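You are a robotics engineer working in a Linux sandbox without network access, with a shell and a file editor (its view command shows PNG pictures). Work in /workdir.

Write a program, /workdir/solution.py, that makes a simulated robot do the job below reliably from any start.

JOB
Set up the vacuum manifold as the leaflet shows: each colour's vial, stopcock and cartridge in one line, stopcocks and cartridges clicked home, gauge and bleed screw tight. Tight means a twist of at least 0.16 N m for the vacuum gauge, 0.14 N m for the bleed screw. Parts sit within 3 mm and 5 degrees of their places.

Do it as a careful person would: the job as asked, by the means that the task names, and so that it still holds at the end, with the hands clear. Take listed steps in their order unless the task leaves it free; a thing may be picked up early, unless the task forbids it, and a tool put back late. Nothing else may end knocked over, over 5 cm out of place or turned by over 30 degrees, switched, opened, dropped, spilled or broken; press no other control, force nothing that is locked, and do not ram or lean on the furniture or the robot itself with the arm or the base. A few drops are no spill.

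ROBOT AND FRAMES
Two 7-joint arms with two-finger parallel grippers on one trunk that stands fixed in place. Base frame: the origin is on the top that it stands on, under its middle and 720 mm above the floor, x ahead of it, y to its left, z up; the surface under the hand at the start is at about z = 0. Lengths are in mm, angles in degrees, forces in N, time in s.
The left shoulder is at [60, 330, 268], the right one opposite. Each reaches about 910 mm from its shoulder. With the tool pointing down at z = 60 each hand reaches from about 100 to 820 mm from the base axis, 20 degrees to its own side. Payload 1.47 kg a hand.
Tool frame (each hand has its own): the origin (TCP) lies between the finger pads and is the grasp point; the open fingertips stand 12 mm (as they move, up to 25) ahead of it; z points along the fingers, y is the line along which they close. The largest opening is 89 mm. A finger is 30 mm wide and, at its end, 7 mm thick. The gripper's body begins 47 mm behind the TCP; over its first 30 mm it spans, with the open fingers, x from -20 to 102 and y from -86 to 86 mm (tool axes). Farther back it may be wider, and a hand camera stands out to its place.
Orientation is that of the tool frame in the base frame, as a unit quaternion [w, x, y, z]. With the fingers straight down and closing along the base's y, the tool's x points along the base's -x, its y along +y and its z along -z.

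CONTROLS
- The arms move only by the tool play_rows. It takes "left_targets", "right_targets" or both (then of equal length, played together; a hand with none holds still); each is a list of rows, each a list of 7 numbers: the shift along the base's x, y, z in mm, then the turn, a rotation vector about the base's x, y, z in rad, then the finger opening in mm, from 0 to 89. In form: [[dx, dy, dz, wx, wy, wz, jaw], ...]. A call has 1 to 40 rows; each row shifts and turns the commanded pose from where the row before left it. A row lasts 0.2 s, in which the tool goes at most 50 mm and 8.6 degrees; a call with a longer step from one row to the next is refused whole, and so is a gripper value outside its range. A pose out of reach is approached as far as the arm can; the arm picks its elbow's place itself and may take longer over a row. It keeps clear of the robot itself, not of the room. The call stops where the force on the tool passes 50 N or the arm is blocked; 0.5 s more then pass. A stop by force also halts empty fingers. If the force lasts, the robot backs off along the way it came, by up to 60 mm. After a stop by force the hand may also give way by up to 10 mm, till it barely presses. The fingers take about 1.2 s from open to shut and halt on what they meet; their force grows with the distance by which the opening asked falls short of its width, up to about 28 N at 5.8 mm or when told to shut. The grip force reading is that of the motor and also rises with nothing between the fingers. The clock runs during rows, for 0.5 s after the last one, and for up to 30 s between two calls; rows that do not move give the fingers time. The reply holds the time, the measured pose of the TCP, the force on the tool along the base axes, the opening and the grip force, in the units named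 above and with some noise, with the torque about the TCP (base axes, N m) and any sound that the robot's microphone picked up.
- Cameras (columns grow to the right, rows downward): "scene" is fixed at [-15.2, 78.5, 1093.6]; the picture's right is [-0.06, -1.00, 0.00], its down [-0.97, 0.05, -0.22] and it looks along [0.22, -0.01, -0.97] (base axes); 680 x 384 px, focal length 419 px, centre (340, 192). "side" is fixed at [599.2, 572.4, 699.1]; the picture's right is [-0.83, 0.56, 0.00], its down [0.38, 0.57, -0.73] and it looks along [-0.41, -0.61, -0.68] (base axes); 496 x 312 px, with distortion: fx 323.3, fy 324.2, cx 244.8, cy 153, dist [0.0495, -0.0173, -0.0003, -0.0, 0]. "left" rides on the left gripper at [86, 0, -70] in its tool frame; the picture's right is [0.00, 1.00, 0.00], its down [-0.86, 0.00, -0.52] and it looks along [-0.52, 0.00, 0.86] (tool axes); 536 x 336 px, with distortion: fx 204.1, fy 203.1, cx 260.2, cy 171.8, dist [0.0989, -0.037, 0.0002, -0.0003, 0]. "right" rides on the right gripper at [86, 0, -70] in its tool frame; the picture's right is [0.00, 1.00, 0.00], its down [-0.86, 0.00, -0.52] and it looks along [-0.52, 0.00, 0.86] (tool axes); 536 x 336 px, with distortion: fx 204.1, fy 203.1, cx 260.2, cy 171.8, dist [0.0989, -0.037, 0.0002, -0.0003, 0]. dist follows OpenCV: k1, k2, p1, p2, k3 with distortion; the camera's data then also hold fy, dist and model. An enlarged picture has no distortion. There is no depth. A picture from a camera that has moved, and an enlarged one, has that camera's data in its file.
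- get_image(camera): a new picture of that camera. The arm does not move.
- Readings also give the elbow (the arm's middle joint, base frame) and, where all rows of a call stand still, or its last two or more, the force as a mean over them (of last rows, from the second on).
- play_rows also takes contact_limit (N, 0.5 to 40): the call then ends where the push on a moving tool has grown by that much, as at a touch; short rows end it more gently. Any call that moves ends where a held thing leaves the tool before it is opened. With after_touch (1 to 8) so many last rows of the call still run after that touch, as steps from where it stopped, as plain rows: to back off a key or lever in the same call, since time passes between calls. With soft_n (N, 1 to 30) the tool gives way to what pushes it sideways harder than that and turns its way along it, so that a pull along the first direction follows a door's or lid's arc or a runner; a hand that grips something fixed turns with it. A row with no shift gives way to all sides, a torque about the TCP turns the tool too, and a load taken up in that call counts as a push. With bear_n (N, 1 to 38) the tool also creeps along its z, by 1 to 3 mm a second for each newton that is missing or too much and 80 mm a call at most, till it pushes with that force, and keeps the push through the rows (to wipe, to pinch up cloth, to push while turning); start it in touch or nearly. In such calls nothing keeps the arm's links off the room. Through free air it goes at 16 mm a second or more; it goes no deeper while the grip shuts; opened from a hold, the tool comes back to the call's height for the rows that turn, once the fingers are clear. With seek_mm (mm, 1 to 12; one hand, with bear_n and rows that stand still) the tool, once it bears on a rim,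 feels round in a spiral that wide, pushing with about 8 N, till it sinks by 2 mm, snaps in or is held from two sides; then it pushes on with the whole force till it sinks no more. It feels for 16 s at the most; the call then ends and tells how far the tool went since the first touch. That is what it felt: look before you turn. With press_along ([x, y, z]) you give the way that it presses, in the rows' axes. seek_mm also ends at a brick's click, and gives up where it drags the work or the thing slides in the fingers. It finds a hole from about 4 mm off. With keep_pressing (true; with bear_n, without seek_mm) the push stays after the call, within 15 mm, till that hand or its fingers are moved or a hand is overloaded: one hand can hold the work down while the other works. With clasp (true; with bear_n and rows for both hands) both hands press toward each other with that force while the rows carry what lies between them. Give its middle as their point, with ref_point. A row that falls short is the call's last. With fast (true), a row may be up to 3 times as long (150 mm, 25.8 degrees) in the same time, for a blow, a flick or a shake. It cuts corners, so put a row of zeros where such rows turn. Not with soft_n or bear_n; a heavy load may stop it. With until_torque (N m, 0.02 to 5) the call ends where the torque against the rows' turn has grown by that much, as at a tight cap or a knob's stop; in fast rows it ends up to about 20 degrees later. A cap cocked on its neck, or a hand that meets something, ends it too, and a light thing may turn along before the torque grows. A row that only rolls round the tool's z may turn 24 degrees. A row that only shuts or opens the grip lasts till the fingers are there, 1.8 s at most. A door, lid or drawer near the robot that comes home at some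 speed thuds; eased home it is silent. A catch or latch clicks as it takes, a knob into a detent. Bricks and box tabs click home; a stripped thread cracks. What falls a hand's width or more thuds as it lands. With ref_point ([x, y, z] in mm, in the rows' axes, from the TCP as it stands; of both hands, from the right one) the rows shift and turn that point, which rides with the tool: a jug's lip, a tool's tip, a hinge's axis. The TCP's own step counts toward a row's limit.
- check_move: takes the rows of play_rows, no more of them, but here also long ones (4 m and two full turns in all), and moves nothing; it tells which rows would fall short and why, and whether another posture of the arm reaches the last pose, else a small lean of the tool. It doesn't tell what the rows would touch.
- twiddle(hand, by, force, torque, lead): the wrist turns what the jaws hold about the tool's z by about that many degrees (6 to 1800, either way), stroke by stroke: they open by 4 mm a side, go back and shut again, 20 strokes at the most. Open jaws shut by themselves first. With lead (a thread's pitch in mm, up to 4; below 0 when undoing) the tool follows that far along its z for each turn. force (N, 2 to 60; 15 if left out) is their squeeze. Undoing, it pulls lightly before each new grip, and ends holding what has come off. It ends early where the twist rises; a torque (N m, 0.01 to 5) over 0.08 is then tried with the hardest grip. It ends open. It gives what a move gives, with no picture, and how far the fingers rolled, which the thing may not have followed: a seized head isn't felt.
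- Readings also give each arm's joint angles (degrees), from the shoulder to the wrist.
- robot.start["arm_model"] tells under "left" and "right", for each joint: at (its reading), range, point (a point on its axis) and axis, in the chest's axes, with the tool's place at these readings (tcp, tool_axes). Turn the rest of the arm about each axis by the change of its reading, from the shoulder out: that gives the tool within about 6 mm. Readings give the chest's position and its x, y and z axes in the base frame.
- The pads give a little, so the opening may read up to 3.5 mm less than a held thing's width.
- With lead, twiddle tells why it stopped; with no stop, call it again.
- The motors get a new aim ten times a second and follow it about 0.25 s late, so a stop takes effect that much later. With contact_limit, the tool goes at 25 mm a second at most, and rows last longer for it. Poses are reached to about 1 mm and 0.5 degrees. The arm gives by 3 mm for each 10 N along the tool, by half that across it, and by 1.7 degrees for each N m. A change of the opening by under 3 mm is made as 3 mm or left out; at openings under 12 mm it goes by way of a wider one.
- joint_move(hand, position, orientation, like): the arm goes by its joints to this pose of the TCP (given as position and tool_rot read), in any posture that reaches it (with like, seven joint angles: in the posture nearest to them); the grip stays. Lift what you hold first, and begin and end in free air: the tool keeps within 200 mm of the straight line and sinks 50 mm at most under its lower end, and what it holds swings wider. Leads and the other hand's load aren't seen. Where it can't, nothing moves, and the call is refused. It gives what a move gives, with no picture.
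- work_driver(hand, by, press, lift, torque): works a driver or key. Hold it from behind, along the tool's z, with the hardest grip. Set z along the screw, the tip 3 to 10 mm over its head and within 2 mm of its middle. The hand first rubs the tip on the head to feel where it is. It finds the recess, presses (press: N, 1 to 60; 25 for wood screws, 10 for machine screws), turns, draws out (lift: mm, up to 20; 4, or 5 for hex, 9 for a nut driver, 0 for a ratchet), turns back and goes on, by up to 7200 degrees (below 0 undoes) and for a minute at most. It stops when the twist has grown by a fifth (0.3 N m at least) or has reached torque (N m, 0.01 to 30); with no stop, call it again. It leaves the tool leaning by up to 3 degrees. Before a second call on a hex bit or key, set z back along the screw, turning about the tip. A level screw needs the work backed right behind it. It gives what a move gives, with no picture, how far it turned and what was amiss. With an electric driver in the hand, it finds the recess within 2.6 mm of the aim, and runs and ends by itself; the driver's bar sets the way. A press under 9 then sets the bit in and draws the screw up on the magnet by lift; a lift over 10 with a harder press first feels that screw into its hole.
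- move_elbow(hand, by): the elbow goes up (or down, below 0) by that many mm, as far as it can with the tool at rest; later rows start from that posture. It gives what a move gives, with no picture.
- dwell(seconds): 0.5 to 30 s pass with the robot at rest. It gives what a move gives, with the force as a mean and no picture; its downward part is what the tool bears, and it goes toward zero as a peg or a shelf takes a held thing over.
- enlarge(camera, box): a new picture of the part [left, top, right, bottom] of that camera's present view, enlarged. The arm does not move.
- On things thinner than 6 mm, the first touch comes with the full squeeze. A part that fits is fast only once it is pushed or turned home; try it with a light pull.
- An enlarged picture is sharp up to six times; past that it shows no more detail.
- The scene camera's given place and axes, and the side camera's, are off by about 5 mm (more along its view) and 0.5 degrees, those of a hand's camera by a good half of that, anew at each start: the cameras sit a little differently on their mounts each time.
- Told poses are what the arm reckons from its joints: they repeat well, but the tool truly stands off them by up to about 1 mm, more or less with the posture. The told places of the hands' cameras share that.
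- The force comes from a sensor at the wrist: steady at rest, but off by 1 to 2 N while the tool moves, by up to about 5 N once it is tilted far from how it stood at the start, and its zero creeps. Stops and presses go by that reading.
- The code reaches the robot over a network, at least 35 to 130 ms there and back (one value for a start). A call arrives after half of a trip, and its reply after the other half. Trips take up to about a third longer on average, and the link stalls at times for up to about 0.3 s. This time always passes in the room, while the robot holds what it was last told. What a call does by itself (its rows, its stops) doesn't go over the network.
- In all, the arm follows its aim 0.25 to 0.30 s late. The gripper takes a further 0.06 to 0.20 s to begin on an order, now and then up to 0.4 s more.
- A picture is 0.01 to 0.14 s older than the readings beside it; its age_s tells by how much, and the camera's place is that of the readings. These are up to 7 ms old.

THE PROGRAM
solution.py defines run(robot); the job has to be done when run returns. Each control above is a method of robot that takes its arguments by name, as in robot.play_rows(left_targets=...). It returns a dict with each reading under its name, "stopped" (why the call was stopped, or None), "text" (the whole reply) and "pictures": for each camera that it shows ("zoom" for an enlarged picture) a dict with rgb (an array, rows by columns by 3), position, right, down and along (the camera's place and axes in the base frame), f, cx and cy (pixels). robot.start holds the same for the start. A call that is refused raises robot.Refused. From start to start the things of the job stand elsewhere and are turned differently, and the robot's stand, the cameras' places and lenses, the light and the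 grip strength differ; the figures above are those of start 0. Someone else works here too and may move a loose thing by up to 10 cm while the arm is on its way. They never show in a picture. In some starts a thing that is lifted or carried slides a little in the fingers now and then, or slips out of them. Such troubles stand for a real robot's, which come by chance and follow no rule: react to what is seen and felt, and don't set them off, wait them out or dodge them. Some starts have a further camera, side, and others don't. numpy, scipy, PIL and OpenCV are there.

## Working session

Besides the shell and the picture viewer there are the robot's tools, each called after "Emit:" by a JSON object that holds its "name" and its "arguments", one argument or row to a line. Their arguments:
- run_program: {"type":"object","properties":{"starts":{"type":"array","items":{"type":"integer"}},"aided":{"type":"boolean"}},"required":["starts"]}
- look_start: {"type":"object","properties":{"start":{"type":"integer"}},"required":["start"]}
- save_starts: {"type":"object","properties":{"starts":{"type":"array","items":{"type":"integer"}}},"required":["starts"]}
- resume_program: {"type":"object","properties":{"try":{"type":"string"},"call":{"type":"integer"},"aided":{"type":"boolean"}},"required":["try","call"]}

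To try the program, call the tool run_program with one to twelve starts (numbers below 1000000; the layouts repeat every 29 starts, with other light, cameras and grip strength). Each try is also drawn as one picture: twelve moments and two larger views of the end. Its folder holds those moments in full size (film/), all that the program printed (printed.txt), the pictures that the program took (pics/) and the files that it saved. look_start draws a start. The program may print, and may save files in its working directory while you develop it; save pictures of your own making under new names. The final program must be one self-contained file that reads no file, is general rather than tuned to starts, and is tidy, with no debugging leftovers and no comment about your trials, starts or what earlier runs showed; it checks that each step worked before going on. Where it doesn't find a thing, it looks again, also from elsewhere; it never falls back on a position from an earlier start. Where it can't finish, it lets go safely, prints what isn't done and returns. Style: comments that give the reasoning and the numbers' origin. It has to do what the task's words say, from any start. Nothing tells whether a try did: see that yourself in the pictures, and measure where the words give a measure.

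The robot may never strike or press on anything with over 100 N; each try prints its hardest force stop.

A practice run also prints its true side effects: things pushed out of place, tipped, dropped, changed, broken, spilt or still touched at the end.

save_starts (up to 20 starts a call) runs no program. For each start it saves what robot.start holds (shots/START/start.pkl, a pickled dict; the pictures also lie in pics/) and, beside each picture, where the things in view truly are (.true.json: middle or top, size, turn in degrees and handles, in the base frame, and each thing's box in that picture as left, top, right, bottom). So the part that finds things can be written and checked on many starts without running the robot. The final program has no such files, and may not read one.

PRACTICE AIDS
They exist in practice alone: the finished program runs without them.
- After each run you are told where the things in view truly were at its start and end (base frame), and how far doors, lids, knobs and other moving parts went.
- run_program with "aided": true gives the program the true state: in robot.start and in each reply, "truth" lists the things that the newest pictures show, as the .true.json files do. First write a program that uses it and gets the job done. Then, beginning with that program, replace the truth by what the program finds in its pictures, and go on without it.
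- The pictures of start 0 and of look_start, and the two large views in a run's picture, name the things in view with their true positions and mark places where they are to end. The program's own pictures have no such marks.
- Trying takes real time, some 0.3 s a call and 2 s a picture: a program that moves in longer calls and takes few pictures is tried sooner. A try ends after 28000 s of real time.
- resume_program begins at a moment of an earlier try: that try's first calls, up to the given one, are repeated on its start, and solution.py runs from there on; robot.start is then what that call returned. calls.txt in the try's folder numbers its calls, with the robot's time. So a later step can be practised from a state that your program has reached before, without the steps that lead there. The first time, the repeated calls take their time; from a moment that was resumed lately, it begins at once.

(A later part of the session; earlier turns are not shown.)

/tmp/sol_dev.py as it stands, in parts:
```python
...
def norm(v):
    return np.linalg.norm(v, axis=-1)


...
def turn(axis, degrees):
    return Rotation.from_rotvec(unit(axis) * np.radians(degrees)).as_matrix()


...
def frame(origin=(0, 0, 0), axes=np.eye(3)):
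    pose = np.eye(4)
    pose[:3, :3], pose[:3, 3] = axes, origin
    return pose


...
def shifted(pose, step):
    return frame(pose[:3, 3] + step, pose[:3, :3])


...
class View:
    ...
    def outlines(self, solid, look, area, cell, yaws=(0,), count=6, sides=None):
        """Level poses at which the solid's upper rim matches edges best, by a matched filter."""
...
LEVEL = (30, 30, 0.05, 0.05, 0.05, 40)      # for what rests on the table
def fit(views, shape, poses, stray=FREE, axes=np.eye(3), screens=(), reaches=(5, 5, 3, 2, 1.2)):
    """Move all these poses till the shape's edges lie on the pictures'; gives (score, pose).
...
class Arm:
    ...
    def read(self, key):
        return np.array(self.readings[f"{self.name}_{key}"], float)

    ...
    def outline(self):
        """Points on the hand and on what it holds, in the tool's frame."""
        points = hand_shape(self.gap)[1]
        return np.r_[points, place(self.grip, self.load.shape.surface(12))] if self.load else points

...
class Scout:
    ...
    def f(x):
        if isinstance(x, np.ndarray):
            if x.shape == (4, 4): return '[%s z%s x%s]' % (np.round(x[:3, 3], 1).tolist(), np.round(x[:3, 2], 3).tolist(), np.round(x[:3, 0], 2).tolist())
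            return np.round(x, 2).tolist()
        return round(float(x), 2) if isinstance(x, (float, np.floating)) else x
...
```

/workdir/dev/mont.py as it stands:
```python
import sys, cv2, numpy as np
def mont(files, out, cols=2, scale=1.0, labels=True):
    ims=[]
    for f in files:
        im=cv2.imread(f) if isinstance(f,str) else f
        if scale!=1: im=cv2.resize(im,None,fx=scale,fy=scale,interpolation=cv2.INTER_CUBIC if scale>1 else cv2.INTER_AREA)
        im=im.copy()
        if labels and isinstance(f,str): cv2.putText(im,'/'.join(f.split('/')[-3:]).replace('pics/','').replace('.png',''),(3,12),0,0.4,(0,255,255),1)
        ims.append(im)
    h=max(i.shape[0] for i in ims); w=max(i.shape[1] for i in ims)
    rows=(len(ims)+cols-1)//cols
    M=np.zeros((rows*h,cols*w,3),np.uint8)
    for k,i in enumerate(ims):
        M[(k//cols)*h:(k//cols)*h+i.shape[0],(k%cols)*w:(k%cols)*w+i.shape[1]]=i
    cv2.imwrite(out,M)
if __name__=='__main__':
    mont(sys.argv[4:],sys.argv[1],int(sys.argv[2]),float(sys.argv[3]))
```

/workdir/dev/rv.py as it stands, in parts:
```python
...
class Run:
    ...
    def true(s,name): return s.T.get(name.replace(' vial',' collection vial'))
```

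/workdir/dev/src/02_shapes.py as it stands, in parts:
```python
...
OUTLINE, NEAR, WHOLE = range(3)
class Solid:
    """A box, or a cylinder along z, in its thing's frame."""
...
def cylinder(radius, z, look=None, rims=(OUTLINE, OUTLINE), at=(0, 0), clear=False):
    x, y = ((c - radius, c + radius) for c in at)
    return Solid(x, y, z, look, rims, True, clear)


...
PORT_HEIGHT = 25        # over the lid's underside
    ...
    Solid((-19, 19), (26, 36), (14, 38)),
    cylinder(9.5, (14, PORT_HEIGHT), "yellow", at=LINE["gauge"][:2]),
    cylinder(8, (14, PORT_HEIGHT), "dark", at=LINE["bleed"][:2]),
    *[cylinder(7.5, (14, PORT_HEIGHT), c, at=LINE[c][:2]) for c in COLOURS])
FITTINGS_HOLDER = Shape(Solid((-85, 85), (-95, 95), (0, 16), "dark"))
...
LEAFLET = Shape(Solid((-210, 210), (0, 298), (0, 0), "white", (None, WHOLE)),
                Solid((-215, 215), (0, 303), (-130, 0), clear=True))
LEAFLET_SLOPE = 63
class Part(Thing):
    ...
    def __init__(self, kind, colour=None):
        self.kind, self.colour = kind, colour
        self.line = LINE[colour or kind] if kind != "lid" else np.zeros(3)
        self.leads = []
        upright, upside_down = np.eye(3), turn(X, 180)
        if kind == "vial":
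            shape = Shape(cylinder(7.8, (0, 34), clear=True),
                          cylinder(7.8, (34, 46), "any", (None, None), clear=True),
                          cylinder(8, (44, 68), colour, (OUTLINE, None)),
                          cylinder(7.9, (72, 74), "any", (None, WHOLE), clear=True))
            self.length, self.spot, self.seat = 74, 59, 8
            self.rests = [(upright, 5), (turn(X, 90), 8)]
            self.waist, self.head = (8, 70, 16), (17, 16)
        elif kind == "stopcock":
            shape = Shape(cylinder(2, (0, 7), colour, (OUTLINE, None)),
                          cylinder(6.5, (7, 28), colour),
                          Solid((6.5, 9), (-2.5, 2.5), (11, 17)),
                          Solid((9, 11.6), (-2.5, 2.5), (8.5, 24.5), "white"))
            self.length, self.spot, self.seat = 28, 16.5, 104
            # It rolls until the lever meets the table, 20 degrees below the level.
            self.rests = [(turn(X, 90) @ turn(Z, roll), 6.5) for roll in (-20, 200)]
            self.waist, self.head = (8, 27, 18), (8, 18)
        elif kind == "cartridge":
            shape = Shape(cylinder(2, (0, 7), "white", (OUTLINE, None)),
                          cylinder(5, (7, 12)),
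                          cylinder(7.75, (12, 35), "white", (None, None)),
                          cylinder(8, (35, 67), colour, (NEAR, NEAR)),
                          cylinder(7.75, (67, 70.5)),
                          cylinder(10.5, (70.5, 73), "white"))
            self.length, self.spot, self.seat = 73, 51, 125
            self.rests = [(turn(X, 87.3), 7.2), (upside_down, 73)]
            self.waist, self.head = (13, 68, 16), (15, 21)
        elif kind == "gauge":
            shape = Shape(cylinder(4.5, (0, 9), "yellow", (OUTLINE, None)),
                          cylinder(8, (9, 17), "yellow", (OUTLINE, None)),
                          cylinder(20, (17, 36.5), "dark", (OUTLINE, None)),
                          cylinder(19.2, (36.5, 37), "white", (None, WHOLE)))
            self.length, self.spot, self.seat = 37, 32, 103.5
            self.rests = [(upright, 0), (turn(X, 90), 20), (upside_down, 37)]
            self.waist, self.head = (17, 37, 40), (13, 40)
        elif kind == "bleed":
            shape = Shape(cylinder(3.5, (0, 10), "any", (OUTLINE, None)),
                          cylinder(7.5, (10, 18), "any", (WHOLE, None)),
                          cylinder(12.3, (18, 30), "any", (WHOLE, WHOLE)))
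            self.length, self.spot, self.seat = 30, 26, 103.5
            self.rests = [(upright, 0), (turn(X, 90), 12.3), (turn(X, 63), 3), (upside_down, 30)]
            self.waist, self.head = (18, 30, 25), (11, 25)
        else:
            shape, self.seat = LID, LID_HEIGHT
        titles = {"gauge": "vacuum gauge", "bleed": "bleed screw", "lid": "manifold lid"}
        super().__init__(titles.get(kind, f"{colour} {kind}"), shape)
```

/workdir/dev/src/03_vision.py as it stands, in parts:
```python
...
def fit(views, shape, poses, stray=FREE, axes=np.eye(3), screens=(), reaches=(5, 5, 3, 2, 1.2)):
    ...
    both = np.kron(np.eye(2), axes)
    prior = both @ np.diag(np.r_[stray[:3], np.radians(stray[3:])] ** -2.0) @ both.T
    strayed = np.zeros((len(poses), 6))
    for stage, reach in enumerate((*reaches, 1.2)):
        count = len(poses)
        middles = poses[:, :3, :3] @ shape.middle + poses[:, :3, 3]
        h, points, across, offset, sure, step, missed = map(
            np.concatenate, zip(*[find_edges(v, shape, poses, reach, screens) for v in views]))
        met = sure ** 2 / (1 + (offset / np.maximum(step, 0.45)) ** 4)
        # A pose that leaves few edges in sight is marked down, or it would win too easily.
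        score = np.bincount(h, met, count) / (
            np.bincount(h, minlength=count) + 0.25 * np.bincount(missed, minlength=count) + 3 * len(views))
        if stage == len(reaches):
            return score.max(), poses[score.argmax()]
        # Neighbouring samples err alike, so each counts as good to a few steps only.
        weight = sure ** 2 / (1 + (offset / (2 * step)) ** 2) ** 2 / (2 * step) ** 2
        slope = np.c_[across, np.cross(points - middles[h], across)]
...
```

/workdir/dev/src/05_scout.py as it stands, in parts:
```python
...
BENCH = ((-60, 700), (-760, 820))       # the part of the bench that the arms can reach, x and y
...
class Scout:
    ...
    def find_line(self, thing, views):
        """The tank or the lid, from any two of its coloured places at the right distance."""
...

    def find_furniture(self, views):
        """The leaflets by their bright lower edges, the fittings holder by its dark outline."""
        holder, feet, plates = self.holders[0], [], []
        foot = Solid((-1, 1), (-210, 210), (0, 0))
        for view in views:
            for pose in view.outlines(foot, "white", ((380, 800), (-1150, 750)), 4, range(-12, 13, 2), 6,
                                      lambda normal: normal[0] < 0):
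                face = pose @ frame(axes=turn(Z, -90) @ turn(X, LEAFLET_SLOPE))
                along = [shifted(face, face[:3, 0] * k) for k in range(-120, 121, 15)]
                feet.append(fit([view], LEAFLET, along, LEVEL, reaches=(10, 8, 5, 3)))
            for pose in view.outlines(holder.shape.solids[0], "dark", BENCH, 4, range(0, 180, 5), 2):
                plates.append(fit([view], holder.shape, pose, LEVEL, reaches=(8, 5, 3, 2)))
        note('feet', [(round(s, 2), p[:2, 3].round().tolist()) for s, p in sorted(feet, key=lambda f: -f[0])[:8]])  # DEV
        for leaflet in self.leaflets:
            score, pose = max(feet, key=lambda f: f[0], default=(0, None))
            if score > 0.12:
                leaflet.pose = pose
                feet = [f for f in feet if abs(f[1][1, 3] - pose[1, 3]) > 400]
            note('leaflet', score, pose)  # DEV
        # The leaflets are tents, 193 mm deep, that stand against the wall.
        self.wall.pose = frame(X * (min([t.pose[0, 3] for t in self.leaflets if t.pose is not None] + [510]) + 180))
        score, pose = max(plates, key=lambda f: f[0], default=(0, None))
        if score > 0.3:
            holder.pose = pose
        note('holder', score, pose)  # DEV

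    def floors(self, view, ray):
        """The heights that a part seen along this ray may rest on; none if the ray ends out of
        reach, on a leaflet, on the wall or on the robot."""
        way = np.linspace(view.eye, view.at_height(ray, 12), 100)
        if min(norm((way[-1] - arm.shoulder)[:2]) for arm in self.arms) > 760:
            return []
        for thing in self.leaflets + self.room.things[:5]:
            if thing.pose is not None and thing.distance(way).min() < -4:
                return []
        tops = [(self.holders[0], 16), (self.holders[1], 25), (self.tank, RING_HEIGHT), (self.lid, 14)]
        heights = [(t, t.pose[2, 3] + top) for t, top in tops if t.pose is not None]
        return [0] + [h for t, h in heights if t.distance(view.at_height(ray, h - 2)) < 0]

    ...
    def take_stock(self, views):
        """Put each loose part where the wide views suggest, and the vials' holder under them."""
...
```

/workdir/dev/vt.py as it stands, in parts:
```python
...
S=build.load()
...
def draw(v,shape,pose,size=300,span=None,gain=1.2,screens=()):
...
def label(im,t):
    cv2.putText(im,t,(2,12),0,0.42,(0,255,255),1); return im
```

View /workdir/view/a.png

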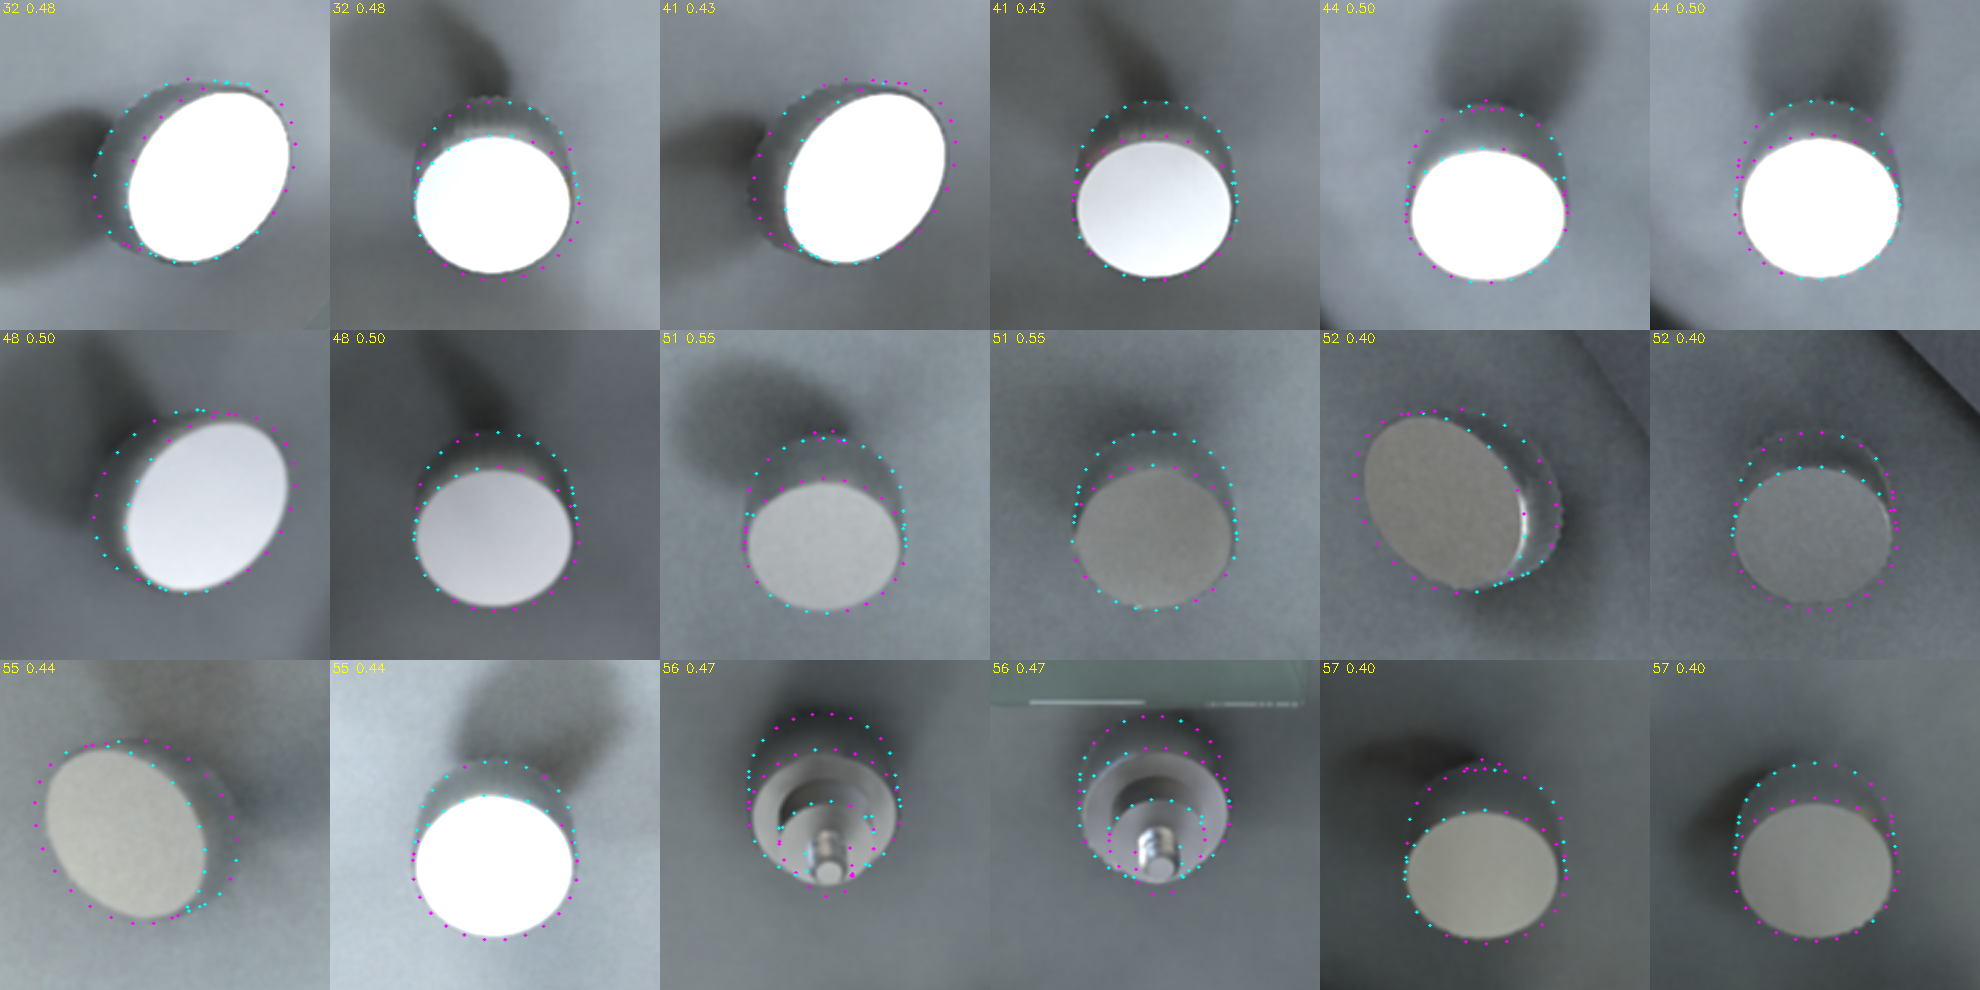

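```bash
cd /workdir && python - <<'E'
p='dev/src/02_shapes.py'; s=open(p).read()
def rep(a,b):
    global s
    assert a in s,a
    s=s.replace(a,b)
rep("cylinder(7.8, (34, 46), \"any\"","cylinder(7.9, (34, 43), \"any\"")
rep("cylinder(8, (44, 68), colour","cylinder(8.3, (43.3, 68), colour")
rep("cylinder(2, (0, 7), colour, (OUTLINE, None))","cylinder(1.9, (0.3, 7), colour, (OUTLINE, None))")
rep("cylinder(6.5, (7, 28), colour)","cylinder(6.5, (7, 28), colour)")
rep('Solid((9, 11.6), (-2.5, 2.5), (8.5, 24.5), "white")','Solid((9.5, 11.7), (-1.8, 1.8), (8.6, 24.2), "white")')
rep('cylinder(2, (0, 7), "white", (OUTLINE, None))','cylinder(1.8, (0.4, 7), "white", (OUTLINE, None))')
rep("cylinder(8, (35, 67), colour, (NEAR, NEAR))","cylinder(8.1, (35.2, 66.5), colour, (NEAR, NEAR))")
rep('cylinder(9.5, (14, PORT_HEIGHT), "yellow"','cylinder(8.8, (16, PORT_HEIGHT), "yellow"')
rep('cylinder(8, (14, PORT_HEIGHT), "dark"','cylinder(7.4, (16, PORT_HEIGHT), "dark"')
rep('cylinder(7.5, (14, PORT_HEIGHT), c,','cylinder(7.2, (15, PORT_HEIGHT - 1), c,')
rep('cylinder(8, (9, 17), "yellow"','cylinder(8.7, (8.4, 17), "yellow"')
rep('cylinder(20, (17, 36.5), "dark", (OUTLINE, None))','cylinder(19.9, (17.3, 36), "dark", (OUTLINE, None))')
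rep('cylinder(19.2, (36.5, 37), "white"','cylinder(18.3, (36, 36.4), "white"')
rep('cylinder(3.5, (0, 10), "any"','cylinder(3.2, (0.4, 10), "any"')
rep('cylinder(7.5, (10, 18), "any"','cylinder(7.7, (9.4, 17), "any"')
rep('cylinder(12.3, (18, 30), "any"','cylinder(11.9, (17, 29.6), "any"')
open(p,'w').write(s)
p='dev/src/03_vision.py'; s=open(p).read()
rep("np.maximum(step, 0.45)","np.maximum(step, 0.65)")
open(p,'w').write(s)
E
sed -i 's/\.45/.65/g' dev/tune.py dev/vt.py; python dev/tune.py 24 vial cartridge lid bleed stopcock | grep -v "^    (3, 'white', 'n\|^    (1, 'white', 'n\|^    ([5-8], 'col"; cp view/a.png view/b.png;  python dev/tune.py 24 gauge
```

```text
vial 30 score [0.61 0.68 0.77 0.86] err mean [-0.1  0.2 -0. ] sd [0.5 0.3 0. ]
    (1, 'any', 'side r7.9') 286 dr -0.14 dz -0.00 sure 1.00 met 0.83 -> 0.85
    (2, 'col', 'rim r8.3 z43.3') 678 dr 0.01 dz -0.32 sure 0.99 met 0.93 -> 0.95
    (2, 'col', 'side r8.3') 1080 dr 0.08 dz -0.00 sure 0.97 met 0.93 -> 0.94
    (3, 'any', 'rim r7.9 z74.0') 1350 dr -0.07 dz -0.35 sure 1.00 met 0.69 -> 0.70
cartridge 39 score [0.55 0.69 0.79 0.87] err mean [ 0.3 -0.  -0.1] sd [0.6 0.8 0. ]
    (0, 'white', 'rim r1.8 z0.4') 351 dr -0.64 dz -0.31 sure 0.99 met 0.81 -> 0.87
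    (0, 'white', 'side r1.8') 231 dr 0.10 dz -0.00 sure 1.00 met 0.89 -> 0.90
    (2, 'white', 'side r7.8') 1170 dr 0.12 dz 0.00 sure 1.00 met 0.87 -> 0.89
    (3, 'col', 'rim r8.1 z35.2') 611 dr -0.46 dz -0.13 sure 0.96 met 0.84 -> 0.88
    (3, 'col', 'rim r8.1 z66.5') 564 dr -0.51 dz 0.13 sure 0.96 met 0.83 -> 0.88
    (3, 'col', 'side r8.1') 1638 dr 0.15 dz 0.00 sure 0.99 met 0.79 -> 0.81
    (5, 'white', 'rim r10.5 z70.5') 903 dr -0.09 dz 0.18 sure 0.90 met 0.65 -> 0.68
    (5, 'white', 'rim r10.5 z73.0') 1216 dr -0.15 dz -0.05 sure 0.97 met 0.85 -> 0.87
lid 10 score [0.67 0.76 0.82 0.88] err mean [0.3 0.1 0. ] sd [0.6 0.5 0. ]
    (3, 'col', 'rim r8.8 z16.0') 209 dr -0.07 dz 0.20 sure 0.99 met 0.78 -> 0.79
    (3, 'col', 'rim r8.8 z25.0') 226 dr -0.05 dz 0.59 sure 0.99 met 0.69 -> 0.73
    (3, 'col', 'side r8.8') 102 dr 0.08 dz 0.00 sure 1.00 met 0.63 -> 0.63
    (4, 'dark', 'rim r7.4 z16.0') 179 dr 0.05 dz 0.33 sure 1.00 met 0.71 -> 0.71
    (4, 'dark', 'rim r7.4 z25.0') 175 dr -0.11 dz 0.24 sure 1.00 met 0.72 -> 0.72
    (4, 'dark', 'side r7.4') 103 dr -0.13 dz -0.00 sure 1.00 met 0.56 -> 0.59
bleed 9 score [0.68 0.68 0.71 0.79] err mean [ 0.2  0.1 -0. ] sd [0.5 0.5 0. ]
    (0, 'any', 'rim r3.2 z0.4') 21 dr 0.09 dz 0.33 sure 0.93 met 0.51 -> 0.52
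    (0, 'any', 'side r3.2') 12 dr -0.07 dz 0.00 sure 1.00 met 0.97 -> 0.98
    (1, 'any', 'rim r7.7 z9.4') 58 dr 0.10 dz -0.52 sure 0.91 met 0.67 -> 0.72
    (1, 'any', 'side r7.7') 6 dr -0.26 dz 0.00 sure 0.92 met 0.66 -> 0.70
    (2, 'any', 'rim r11.9 z17.0') 322 dr 0.06 dz -0.60 sure 0.96 met 0.73 -> 0.78
    (2, 'any', 'rim r11.9 z29.6') 585 dr -0.19 dz -0.22 sure 1.00 met 0.82 -> 0.86
    (2, 'any', 'side r11.9') 162 dr -0.03 dz -0.00 sure 1.00 met 0.75 -> 0.75
stopcock 38 score [0.52 0.59 0.68 0.83] err mean [ 0.2 -0.1 -0.1] sd [0.7 0.8 0.5]
    (0, 'col', 'rim r1.9 z0.3') 321 dr -0.48 dz -0.13 sure 0.96 met 0.77 -> 0.80
    (0, 'col', 'side r1.9') 211 dr 0.29 dz 0.00 sure 0.96 met 0.68 -> 0.74
    (1, 'col', 'rim r6.5 z28.0') 696 dr -0.32 dz 0.29 sure 0.99 met 0.83 -> 0.86
    (1, 'col', 'rim r6.5 z7.0') 604 dr -0.12 dz -0.16 sure 0.94 met 0.78 -> 0.79
    (1, 'col', 'side r6.5') 1069 dr 0.14 dz 0.00 sure 0.99 met 0.71 -> 0.72
gauge 10 score [0.62 0.77 0.88 0.92] err mean [ 0.  -0.3 -0.7] sd [0.4 0.4 0.2]
    (0, 'col', 'rim r4.5 z0.0') 14 dr -0.44 dz -0.15 sure 0.88 met 0.81 -> 0.87
    (0, 'col', 'side r4.5') 8 dr 0.01 dz 0.00 sure 1.00 met 0.87 -> 0.86
    (1, 'col', 'rim r8.7 z8.4') 18 dr 0.21 dz -0.25 sure 0.94 met 0.79 -> 0.87
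    (1, 'col', 'side r8.7') 12 dr 0.36 dz -0.00 sure 1.00 met 0.63 -> 0.77
    (2, 'dark', 'rim r19.9 z17.3') 351 dr -0.09 dz 0.45 sure 0.95 met 0.80 -> 0.84
    (2, 'dark', 'side r19.9') 224 dr -0.11 dz -0.00 sure 0.98 met 0.87 -> 0.90
    (3, 'white', 'rim r18.3 z36.4') 762 dr 0.04 dz -0.13 sure 1.00 met 0.96 -> 0.97
```

View /workdir/view/a.png

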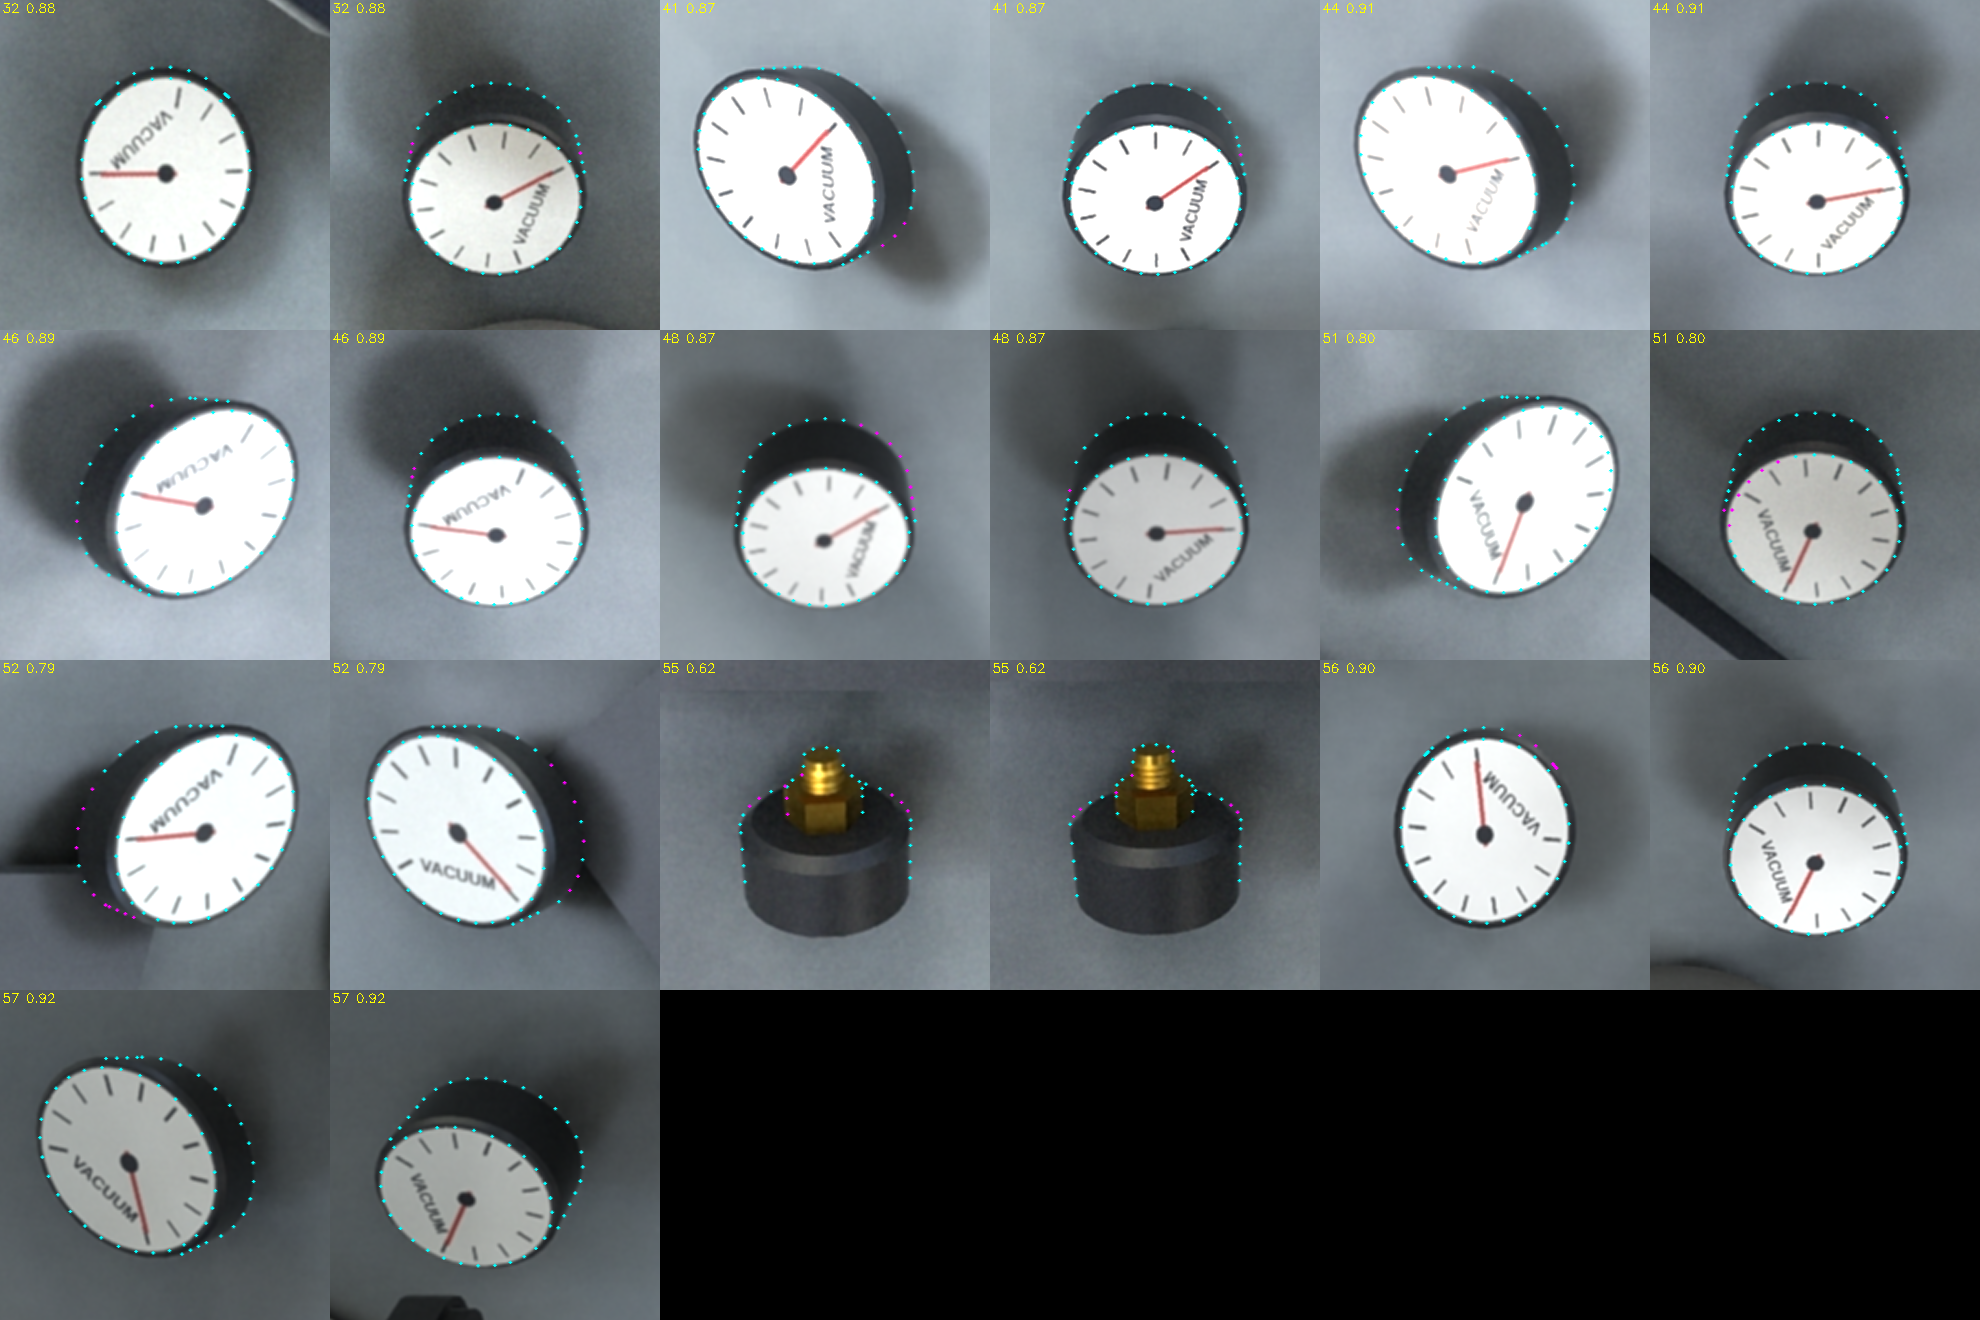

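View /workdir/view/b.png

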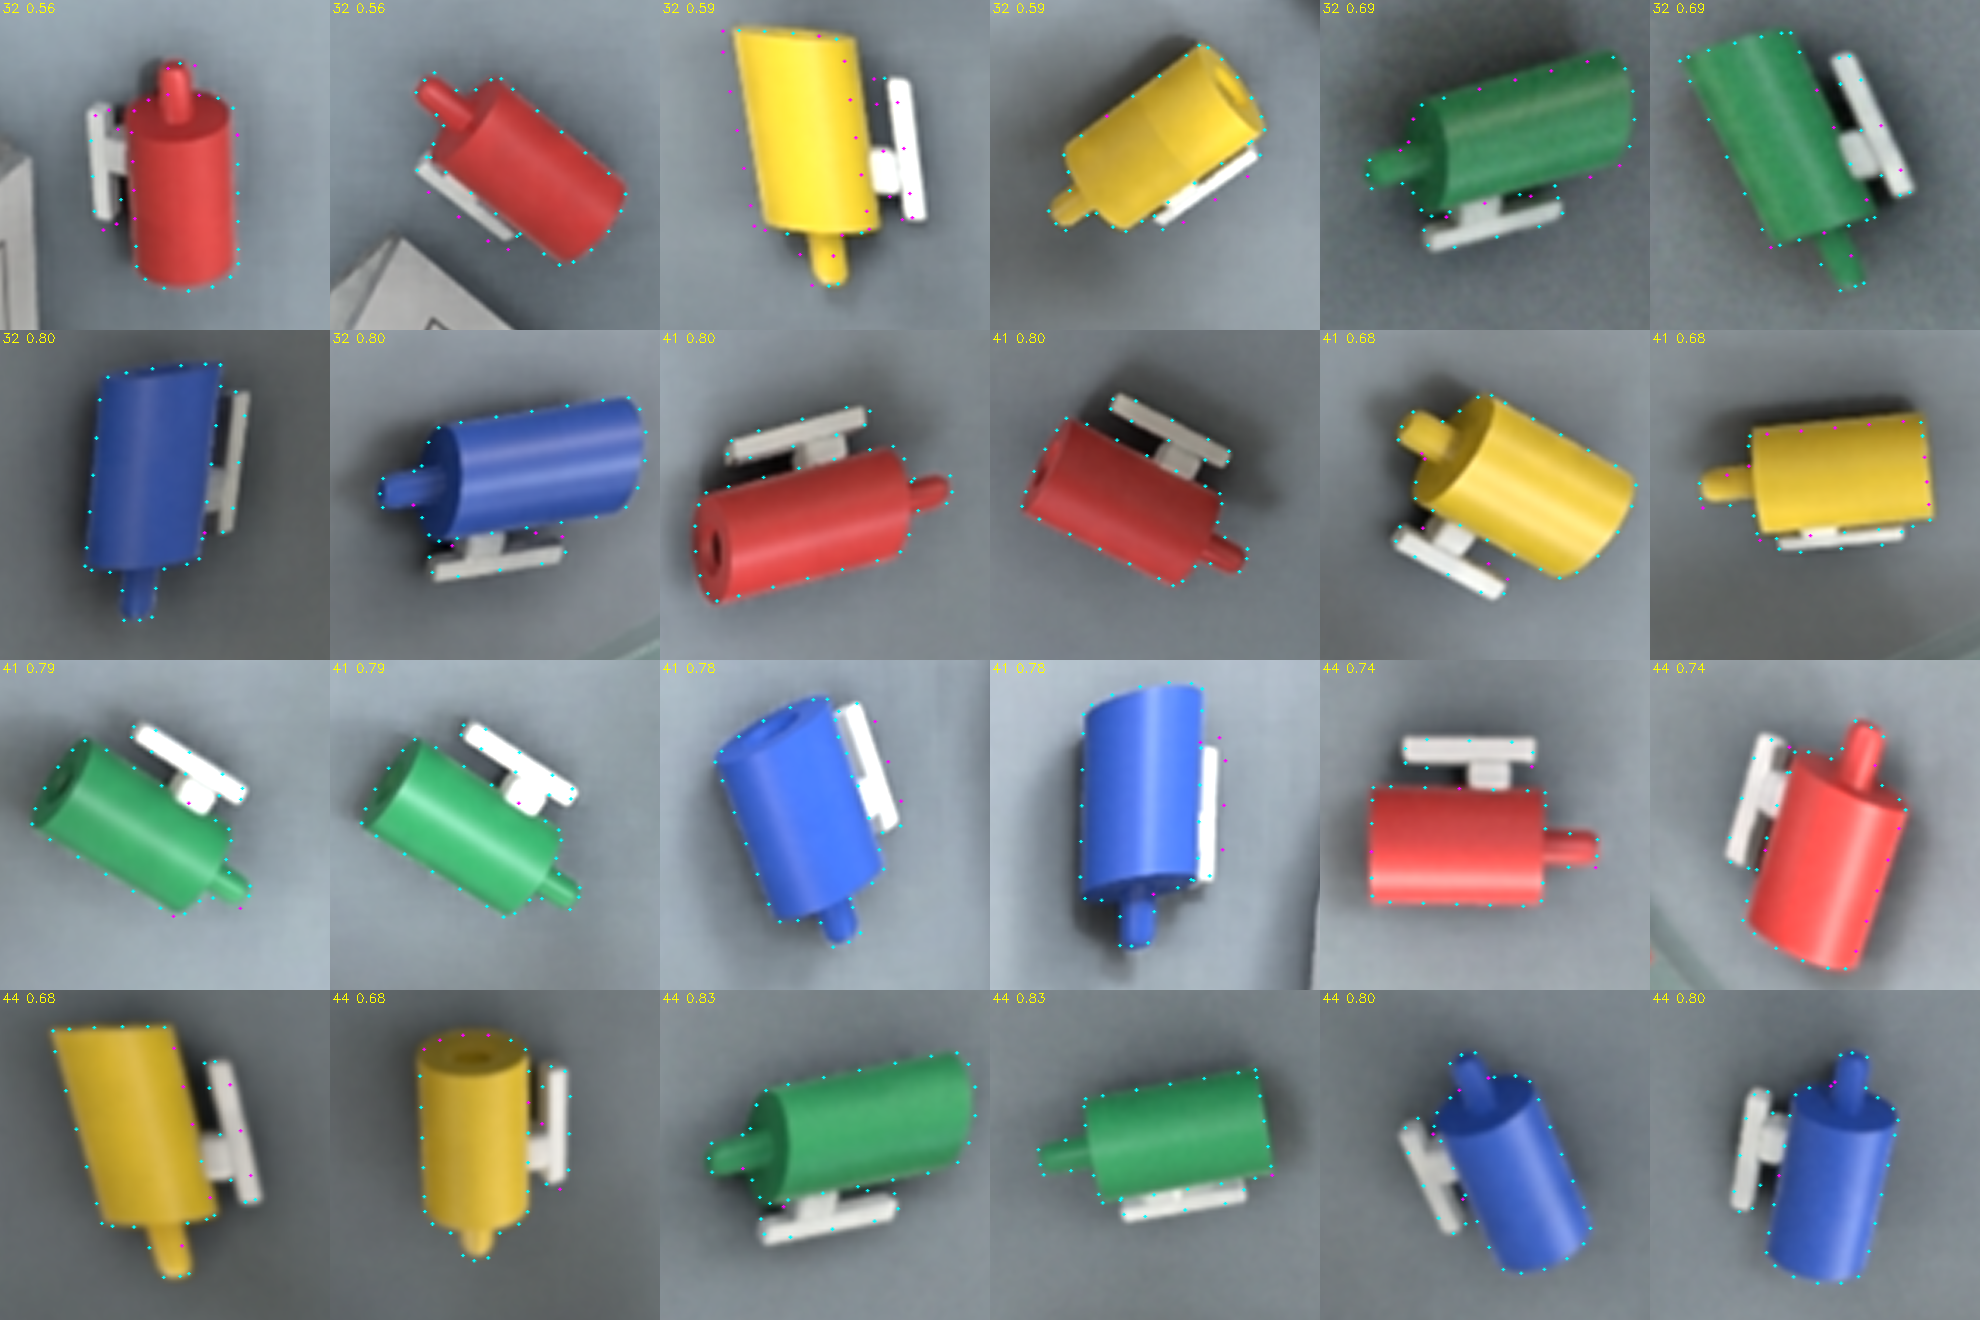

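```bash
cd /workdir && python - <<'E'
p='dev/src/02_shapes.py'; s=open(p).read()
def rep(a,b):
    global s
    assert a in s,a
    s=s.replace(a,b)
rep('cylinder(19.9, (17.3, 36), "dark", (OUTLINE, None))','cylinder(19.9, (17.5, 36), "dark")')
rep('cylinder(11.9, (17, 29.6), "any"','cylinder(11.8, (16.6, 29.5), "any"')
rep("cylinder(1.9, (0.3, 7), colour","cylinder(2, (0.4, 7), colour")
open(p,'w').write(s)
p='dev/src/05_scout.py'; s=open(p).read()
old=s[s.index("    def find_furniture"):s.index("    def floors")]
new='''    def find_furniture(self, views):
        """The leaflets by their bright lower edges, the fittings holder by its outline."""
        holder, feet, plates = self.holders[0], [], []
        foot = Solid((-1, 1), (-210, 210), (0, 0))
        for view in views:
            for pose in view.outlines(foot, "white", ((380, 800), (-1150, 750)), 4, range(-12, 13, 2), 6,
                                      lambda normal: normal[0] < 0):
                face = pose @ frame(axes=turn(Z, -90) @ turn(X, LEAFLET_SLOPE))
                along = [shifted(face, face[:3, 0] * k) for k in range(-120, 121, 15)]
                feet.append(fit([view], LEAFLET, along, LEVEL, reaches=(10, 8, 5, 3))[1])
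            plates += view.outlines(holder.shape.solids[0], "dark", BENCH, 4, range(0, 180, 5), 4)
        feet = [fit(views, LEAFLET, pose, LEVEL, reaches=(8, 5, 3)) for pose in feet]
        for leaflet in self.leaflets:
            score, pose = max(feet, key=lambda f: f[0], default=(0, None))
            if score > 0.08:
                leaflet.pose = pose
                feet = [f for f in feet if abs(f[1][1, 3] - pose[1, 3]) > 400]
            note('leaflet', score, pose)  # DEV
        # The leaflets are tents, 193 mm deep, that stand against the wall.
        self.wall.pose = frame(X * (min([t.pose[0, 3] for t in self.leaflets if t.pose is not None] + [510]) + 180))
        if plates:
            score, pose = fit(views, holder.shape, plates, LEVEL, reaches=(8, 8, 5, 3, 2))
            holder.pose = pose if score > 0.25 else holder.pose
            note('holder', score, pose)  # DEV

'''
s=s.replace(old,new)
open(p,'w').write(s)
E
cat > dev/tleads.py <<'E'
import sys; sys.path.insert(0,'/workdir/dev')
from rv import *
from multiprocessing import Pool
def one(d):
    r=Run(d); sc=r.sc; L={}; out=[]
    def note(*a):
        if a[0]=='leads': L[a[1]]=a[2]
        elif a[0] in('holder','leaflet','find_line'): out.append(f"{a[0][:4]} {a[-2]:.2f} {np.round(a[-1][:2,3]).tolist()}")
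    S.note=note; t0=time.time()
    V=[r.view(i) for i in range(4)]
    for t in sc.holders+sc.leaflets: t.pose=None
    sc.find_furniture(V); sc.lid.pose=sc.find_line(sc.lid,V); sc.take_stock(V)
    s=f"{d} {time.time()-t0:.0f}s tank {r.o['tank'][:2,3].round()} "+' '.join(out)+'\n    '
    for p in sc.parts:
        t=r.true(p.name)
        if t is None: continue
        good=[m for m,q in L[p.name] if S.norm(np.array(q)-t['centre'])<12]; bad=[(m,q) for m,q in L[p.name] if S.norm(np.array(q)-t['centre'])>=12]
        g=max(good,default=0); b=max(bad,default=(0,0))
        if g-b[0]<0.3: s+=f"{'!!' if g<=b[0] else ''}{p.name} {g:.2f} vs {b[0]:.2f}{b[1]}; "
    return s
if __name__=='__main__':
    runs=sys.argv[1:] or [d.split('/')[-1] for d in sorted(glob.glob('/workdir/runs/015*'))]
    for s in Pool(2).imap(one,runs): print(s)
E
OMP_NUM_THREADS=1 python dev/tleads.py
```

```text
015_start32 17s tank [329. -40.] leaf 0.44 [512.0, -40.0] leaf 0.23 [511.0, -796.0] hold 0.27 [426.0, 19.0] find 0.92 [345.0, 169.0]
    !!red vial 0.80 vs 1.13[126.0, -85.0, 8.0]; yellow vial 0.81 vs 0.66[237.0, -100.0, 8.0]; !!green vial 0.79 vs 1.08[298.0, -425.0, 8.0]; blue vial 0.83 vs 0.70[438.0, 24.0, 8.0]; !!blue stopcock 0.00 vs 0.84[398.0, -38.0, 22.0]; red cartridge 0.73 vs 0.45[401.0, 296.0, 36.0]; green cartridge 0.58 vs 0.42[474.0, 319.0, 9.0]; 
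015_start41 19s tank [280. -90.] leaf 0.44 [462.0, -90.0] leaf 0.18 [464.0, -846.0] hold 0.31 [273.0, -342.0] find 0.90 [263.0, 130.0]
    red vial 0.88 vs 0.66[385.0, -38.0, 8.0]; yellow vial 0.87 vs 0.65[184.0, -31.0, 8.0]; !!green vial 0.75 vs 0.75[183.0, -201.0, 8.0]; !!blue vial 0.79 vs 0.79[426.0, -300.0, 8.0]; 
015_start44 16s tank [330. 310.] leaf 0.38 [513.0, 309.0] leaf 0.34 [515.0, -450.0] hold 0.45 [320.0, 54.0] find 0.83 [134.0, 592.0]
    red vial 0.87 vs 0.79[224.0, 211.0, 8.0]; yellow vial 0.86 vs 0.58[428.0, 387.0, 8.0]; green vial 0.72 vs 0.68[196.0, 424.0, 8.0]; blue vial 0.76 vs 0.75[175.0, -1.0, 8.0]; bleed screw 1.07 vs 0.86[272.0, -251.0, 10.0]; 
015_start46 18s tank [331. 210.] leaf 0.37 [514.0, 209.0] leaf 0.30 [514.0, -549.0] hold 0.61 [321.0, -45.0] find 0.88 [228.0, 438.0]
    red vial 0.87 vs 0.66[347.0, 58.0, 8.0]; yellow vial 0.84 vs 0.72[252.0, 559.0, 8.0]; green vial 0.60 vs 0.54[401.0, 546.0, 8.0]; !!blue vial 0.66 vs 0.67[146.0, -154.0, 8.0]; bleed screw 0.94 vs 0.68[281.0, -351.0, 15.0]; 
015_start48 23s tank [330. -40.] leaf 0.45 [513.0, -39.0] leaf 0.18 [513.0, -795.0] hold 0.31 [320.0, -293.0] find 0.88 [444.0, 105.0]
    red vial 0.81 vs 0.65[220.0, 210.0, 8.0]; yellow vial 0.76 vs 0.62[525.0, -325.0, 8.0]; !!green vial 0.67 vs 0.74[476.0, -153.0, 8.0]; blue vial 0.87 vs 0.71[195.0, 192.0, 8.0]; 
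015_start51 19s tank [330. 110.] leaf 0.37 [514.0, 109.0] leaf 0.22 [513.0, -650.0] hold 0.37 [320.0, -145.0] find 0.90 [369.0, 301.0]
    !!red vial 0.60 vs 0.66[236.0, 481.0, 8.0]; !!yellow vial 0.83 vs 1.05[238.0, 97.0, 8.0]; !!green vial 0.58 vs 0.71[439.0, -40.0, 8.0]; blue vial 0.69 vs 0.62[441.0, 46.0, 8.0]; yellow cartridge 0.67 vs 0.43[362.0, 223.0, 36.0]; 
015_start52 20s tank [280.  10.] leaf 0.46 [462.0, 11.0] leaf 0.17 [464.0, -745.0] hold 0.28 [362.0, 102.0] find 0.92 [319.0, 227.0]
    !!red vial 0.00 vs 0.74[275.0, 413.0, 8.0]; !!yellow vial 0.74 vs 0.76[179.0, 445.0, 8.0]; !!green vial 0.61 vs 0.67[346.0, 397.0, 8.0]; !!blue vial 0.65 vs 0.79[226.0, 430.0, 8.0]; yellow stopcock 0.79 vs 0.54[235.0, -554.0, 6.0]; 
015_start55 19s tank [330. 209.] leaf 0.43 [513.0, 208.0] leaf 0.27 [512.0, -551.0] hold 0.65 [319.0, -47.0] find 0.86 [264.0, 398.0]
    red vial 0.86 vs 0.69[144.0, 6.0, 8.0]; yellow vial 0.78 vs 0.65[149.0, -160.0, 8.0]; !!green vial 0.55 vs 0.76[400.0, 586.0, 8.0]; blue vial 0.77 vs 0.64[280.0, 597.0, 8.0]; bleed screw 1.15 vs 0.86[275.0, -353.0, 15.0]; 
015_start56 17s tank [329.  61.] leaf 0.46 [503.0, 38.0] leaf 0.20 [512.0, -696.0] hold 0.41 [319.0, -194.0] find 0.84 [146.0, 165.0]
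    red vial 0.82 vs 0.79[498.0, -228.0, 8.0]; yellow vial 0.69 vs 0.50[337.0, -395.0, 8.0]; !!green vial 0.61 vs 0.79[506.0, 417.0, 8.0]; !!blue vial 0.60 vs 0.73[429.0, -21.0, 8.0]; vacuum gauge 0.63 vs 0.39[71.0, 552.0, 19.0]; bleed screw 0.92 vs 0.72[280.0, -503.0, 10.0]; 
015_start57 18s tank [330. 110.] leaf 0.35 [483.0, 143.0] leaf 0.19 [514.0, -648.0] hold 0.41 [320.0, -146.0] find 0.91 [329.0, 329.0]
    red vial 0.86 vs 0.69[373.0, -302.0, 8.0]; !!yellow vial 0.76 vs 0.77[153.0, 461.0, 8.0]; green vial 0.75 vs 0.63[210.0, 57.0, 8.0]; !!blue vial 0.62 vs 1.10[107.0, 15.0, 8.0]; bleed screw 0.99 vs 0.73[274.0, -453.0, 10.0]; 
```

```bash
cd /workdir && python - <<'E'
import sys; sys.path.insert(0,'dev')
from rv import *
ims=[]
for d,hy in (('015_start32',(320,-295)),('015_start52',(270,-245)),('015_start48',(320,-295))):
    r=Run(d); h=r.sc.holders[0]; pose=S.frame((*hy,0),S.turn(S.Z,0))
    for i in (1,3): ims.append(label(draw(r.view(i),h.shape,pose,400,300),d))
    for i in (0,2):
        p=r.P['blue vial']; t=r.true(p.name); pose=S.frame(np.array(t['centre'])-(0,0,37))
        ims.append(label(draw(r.view(i),p.shape,pose,400,150),d))
mont(ims,'view/a.png',4)
E
```

```text
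(no output)
```

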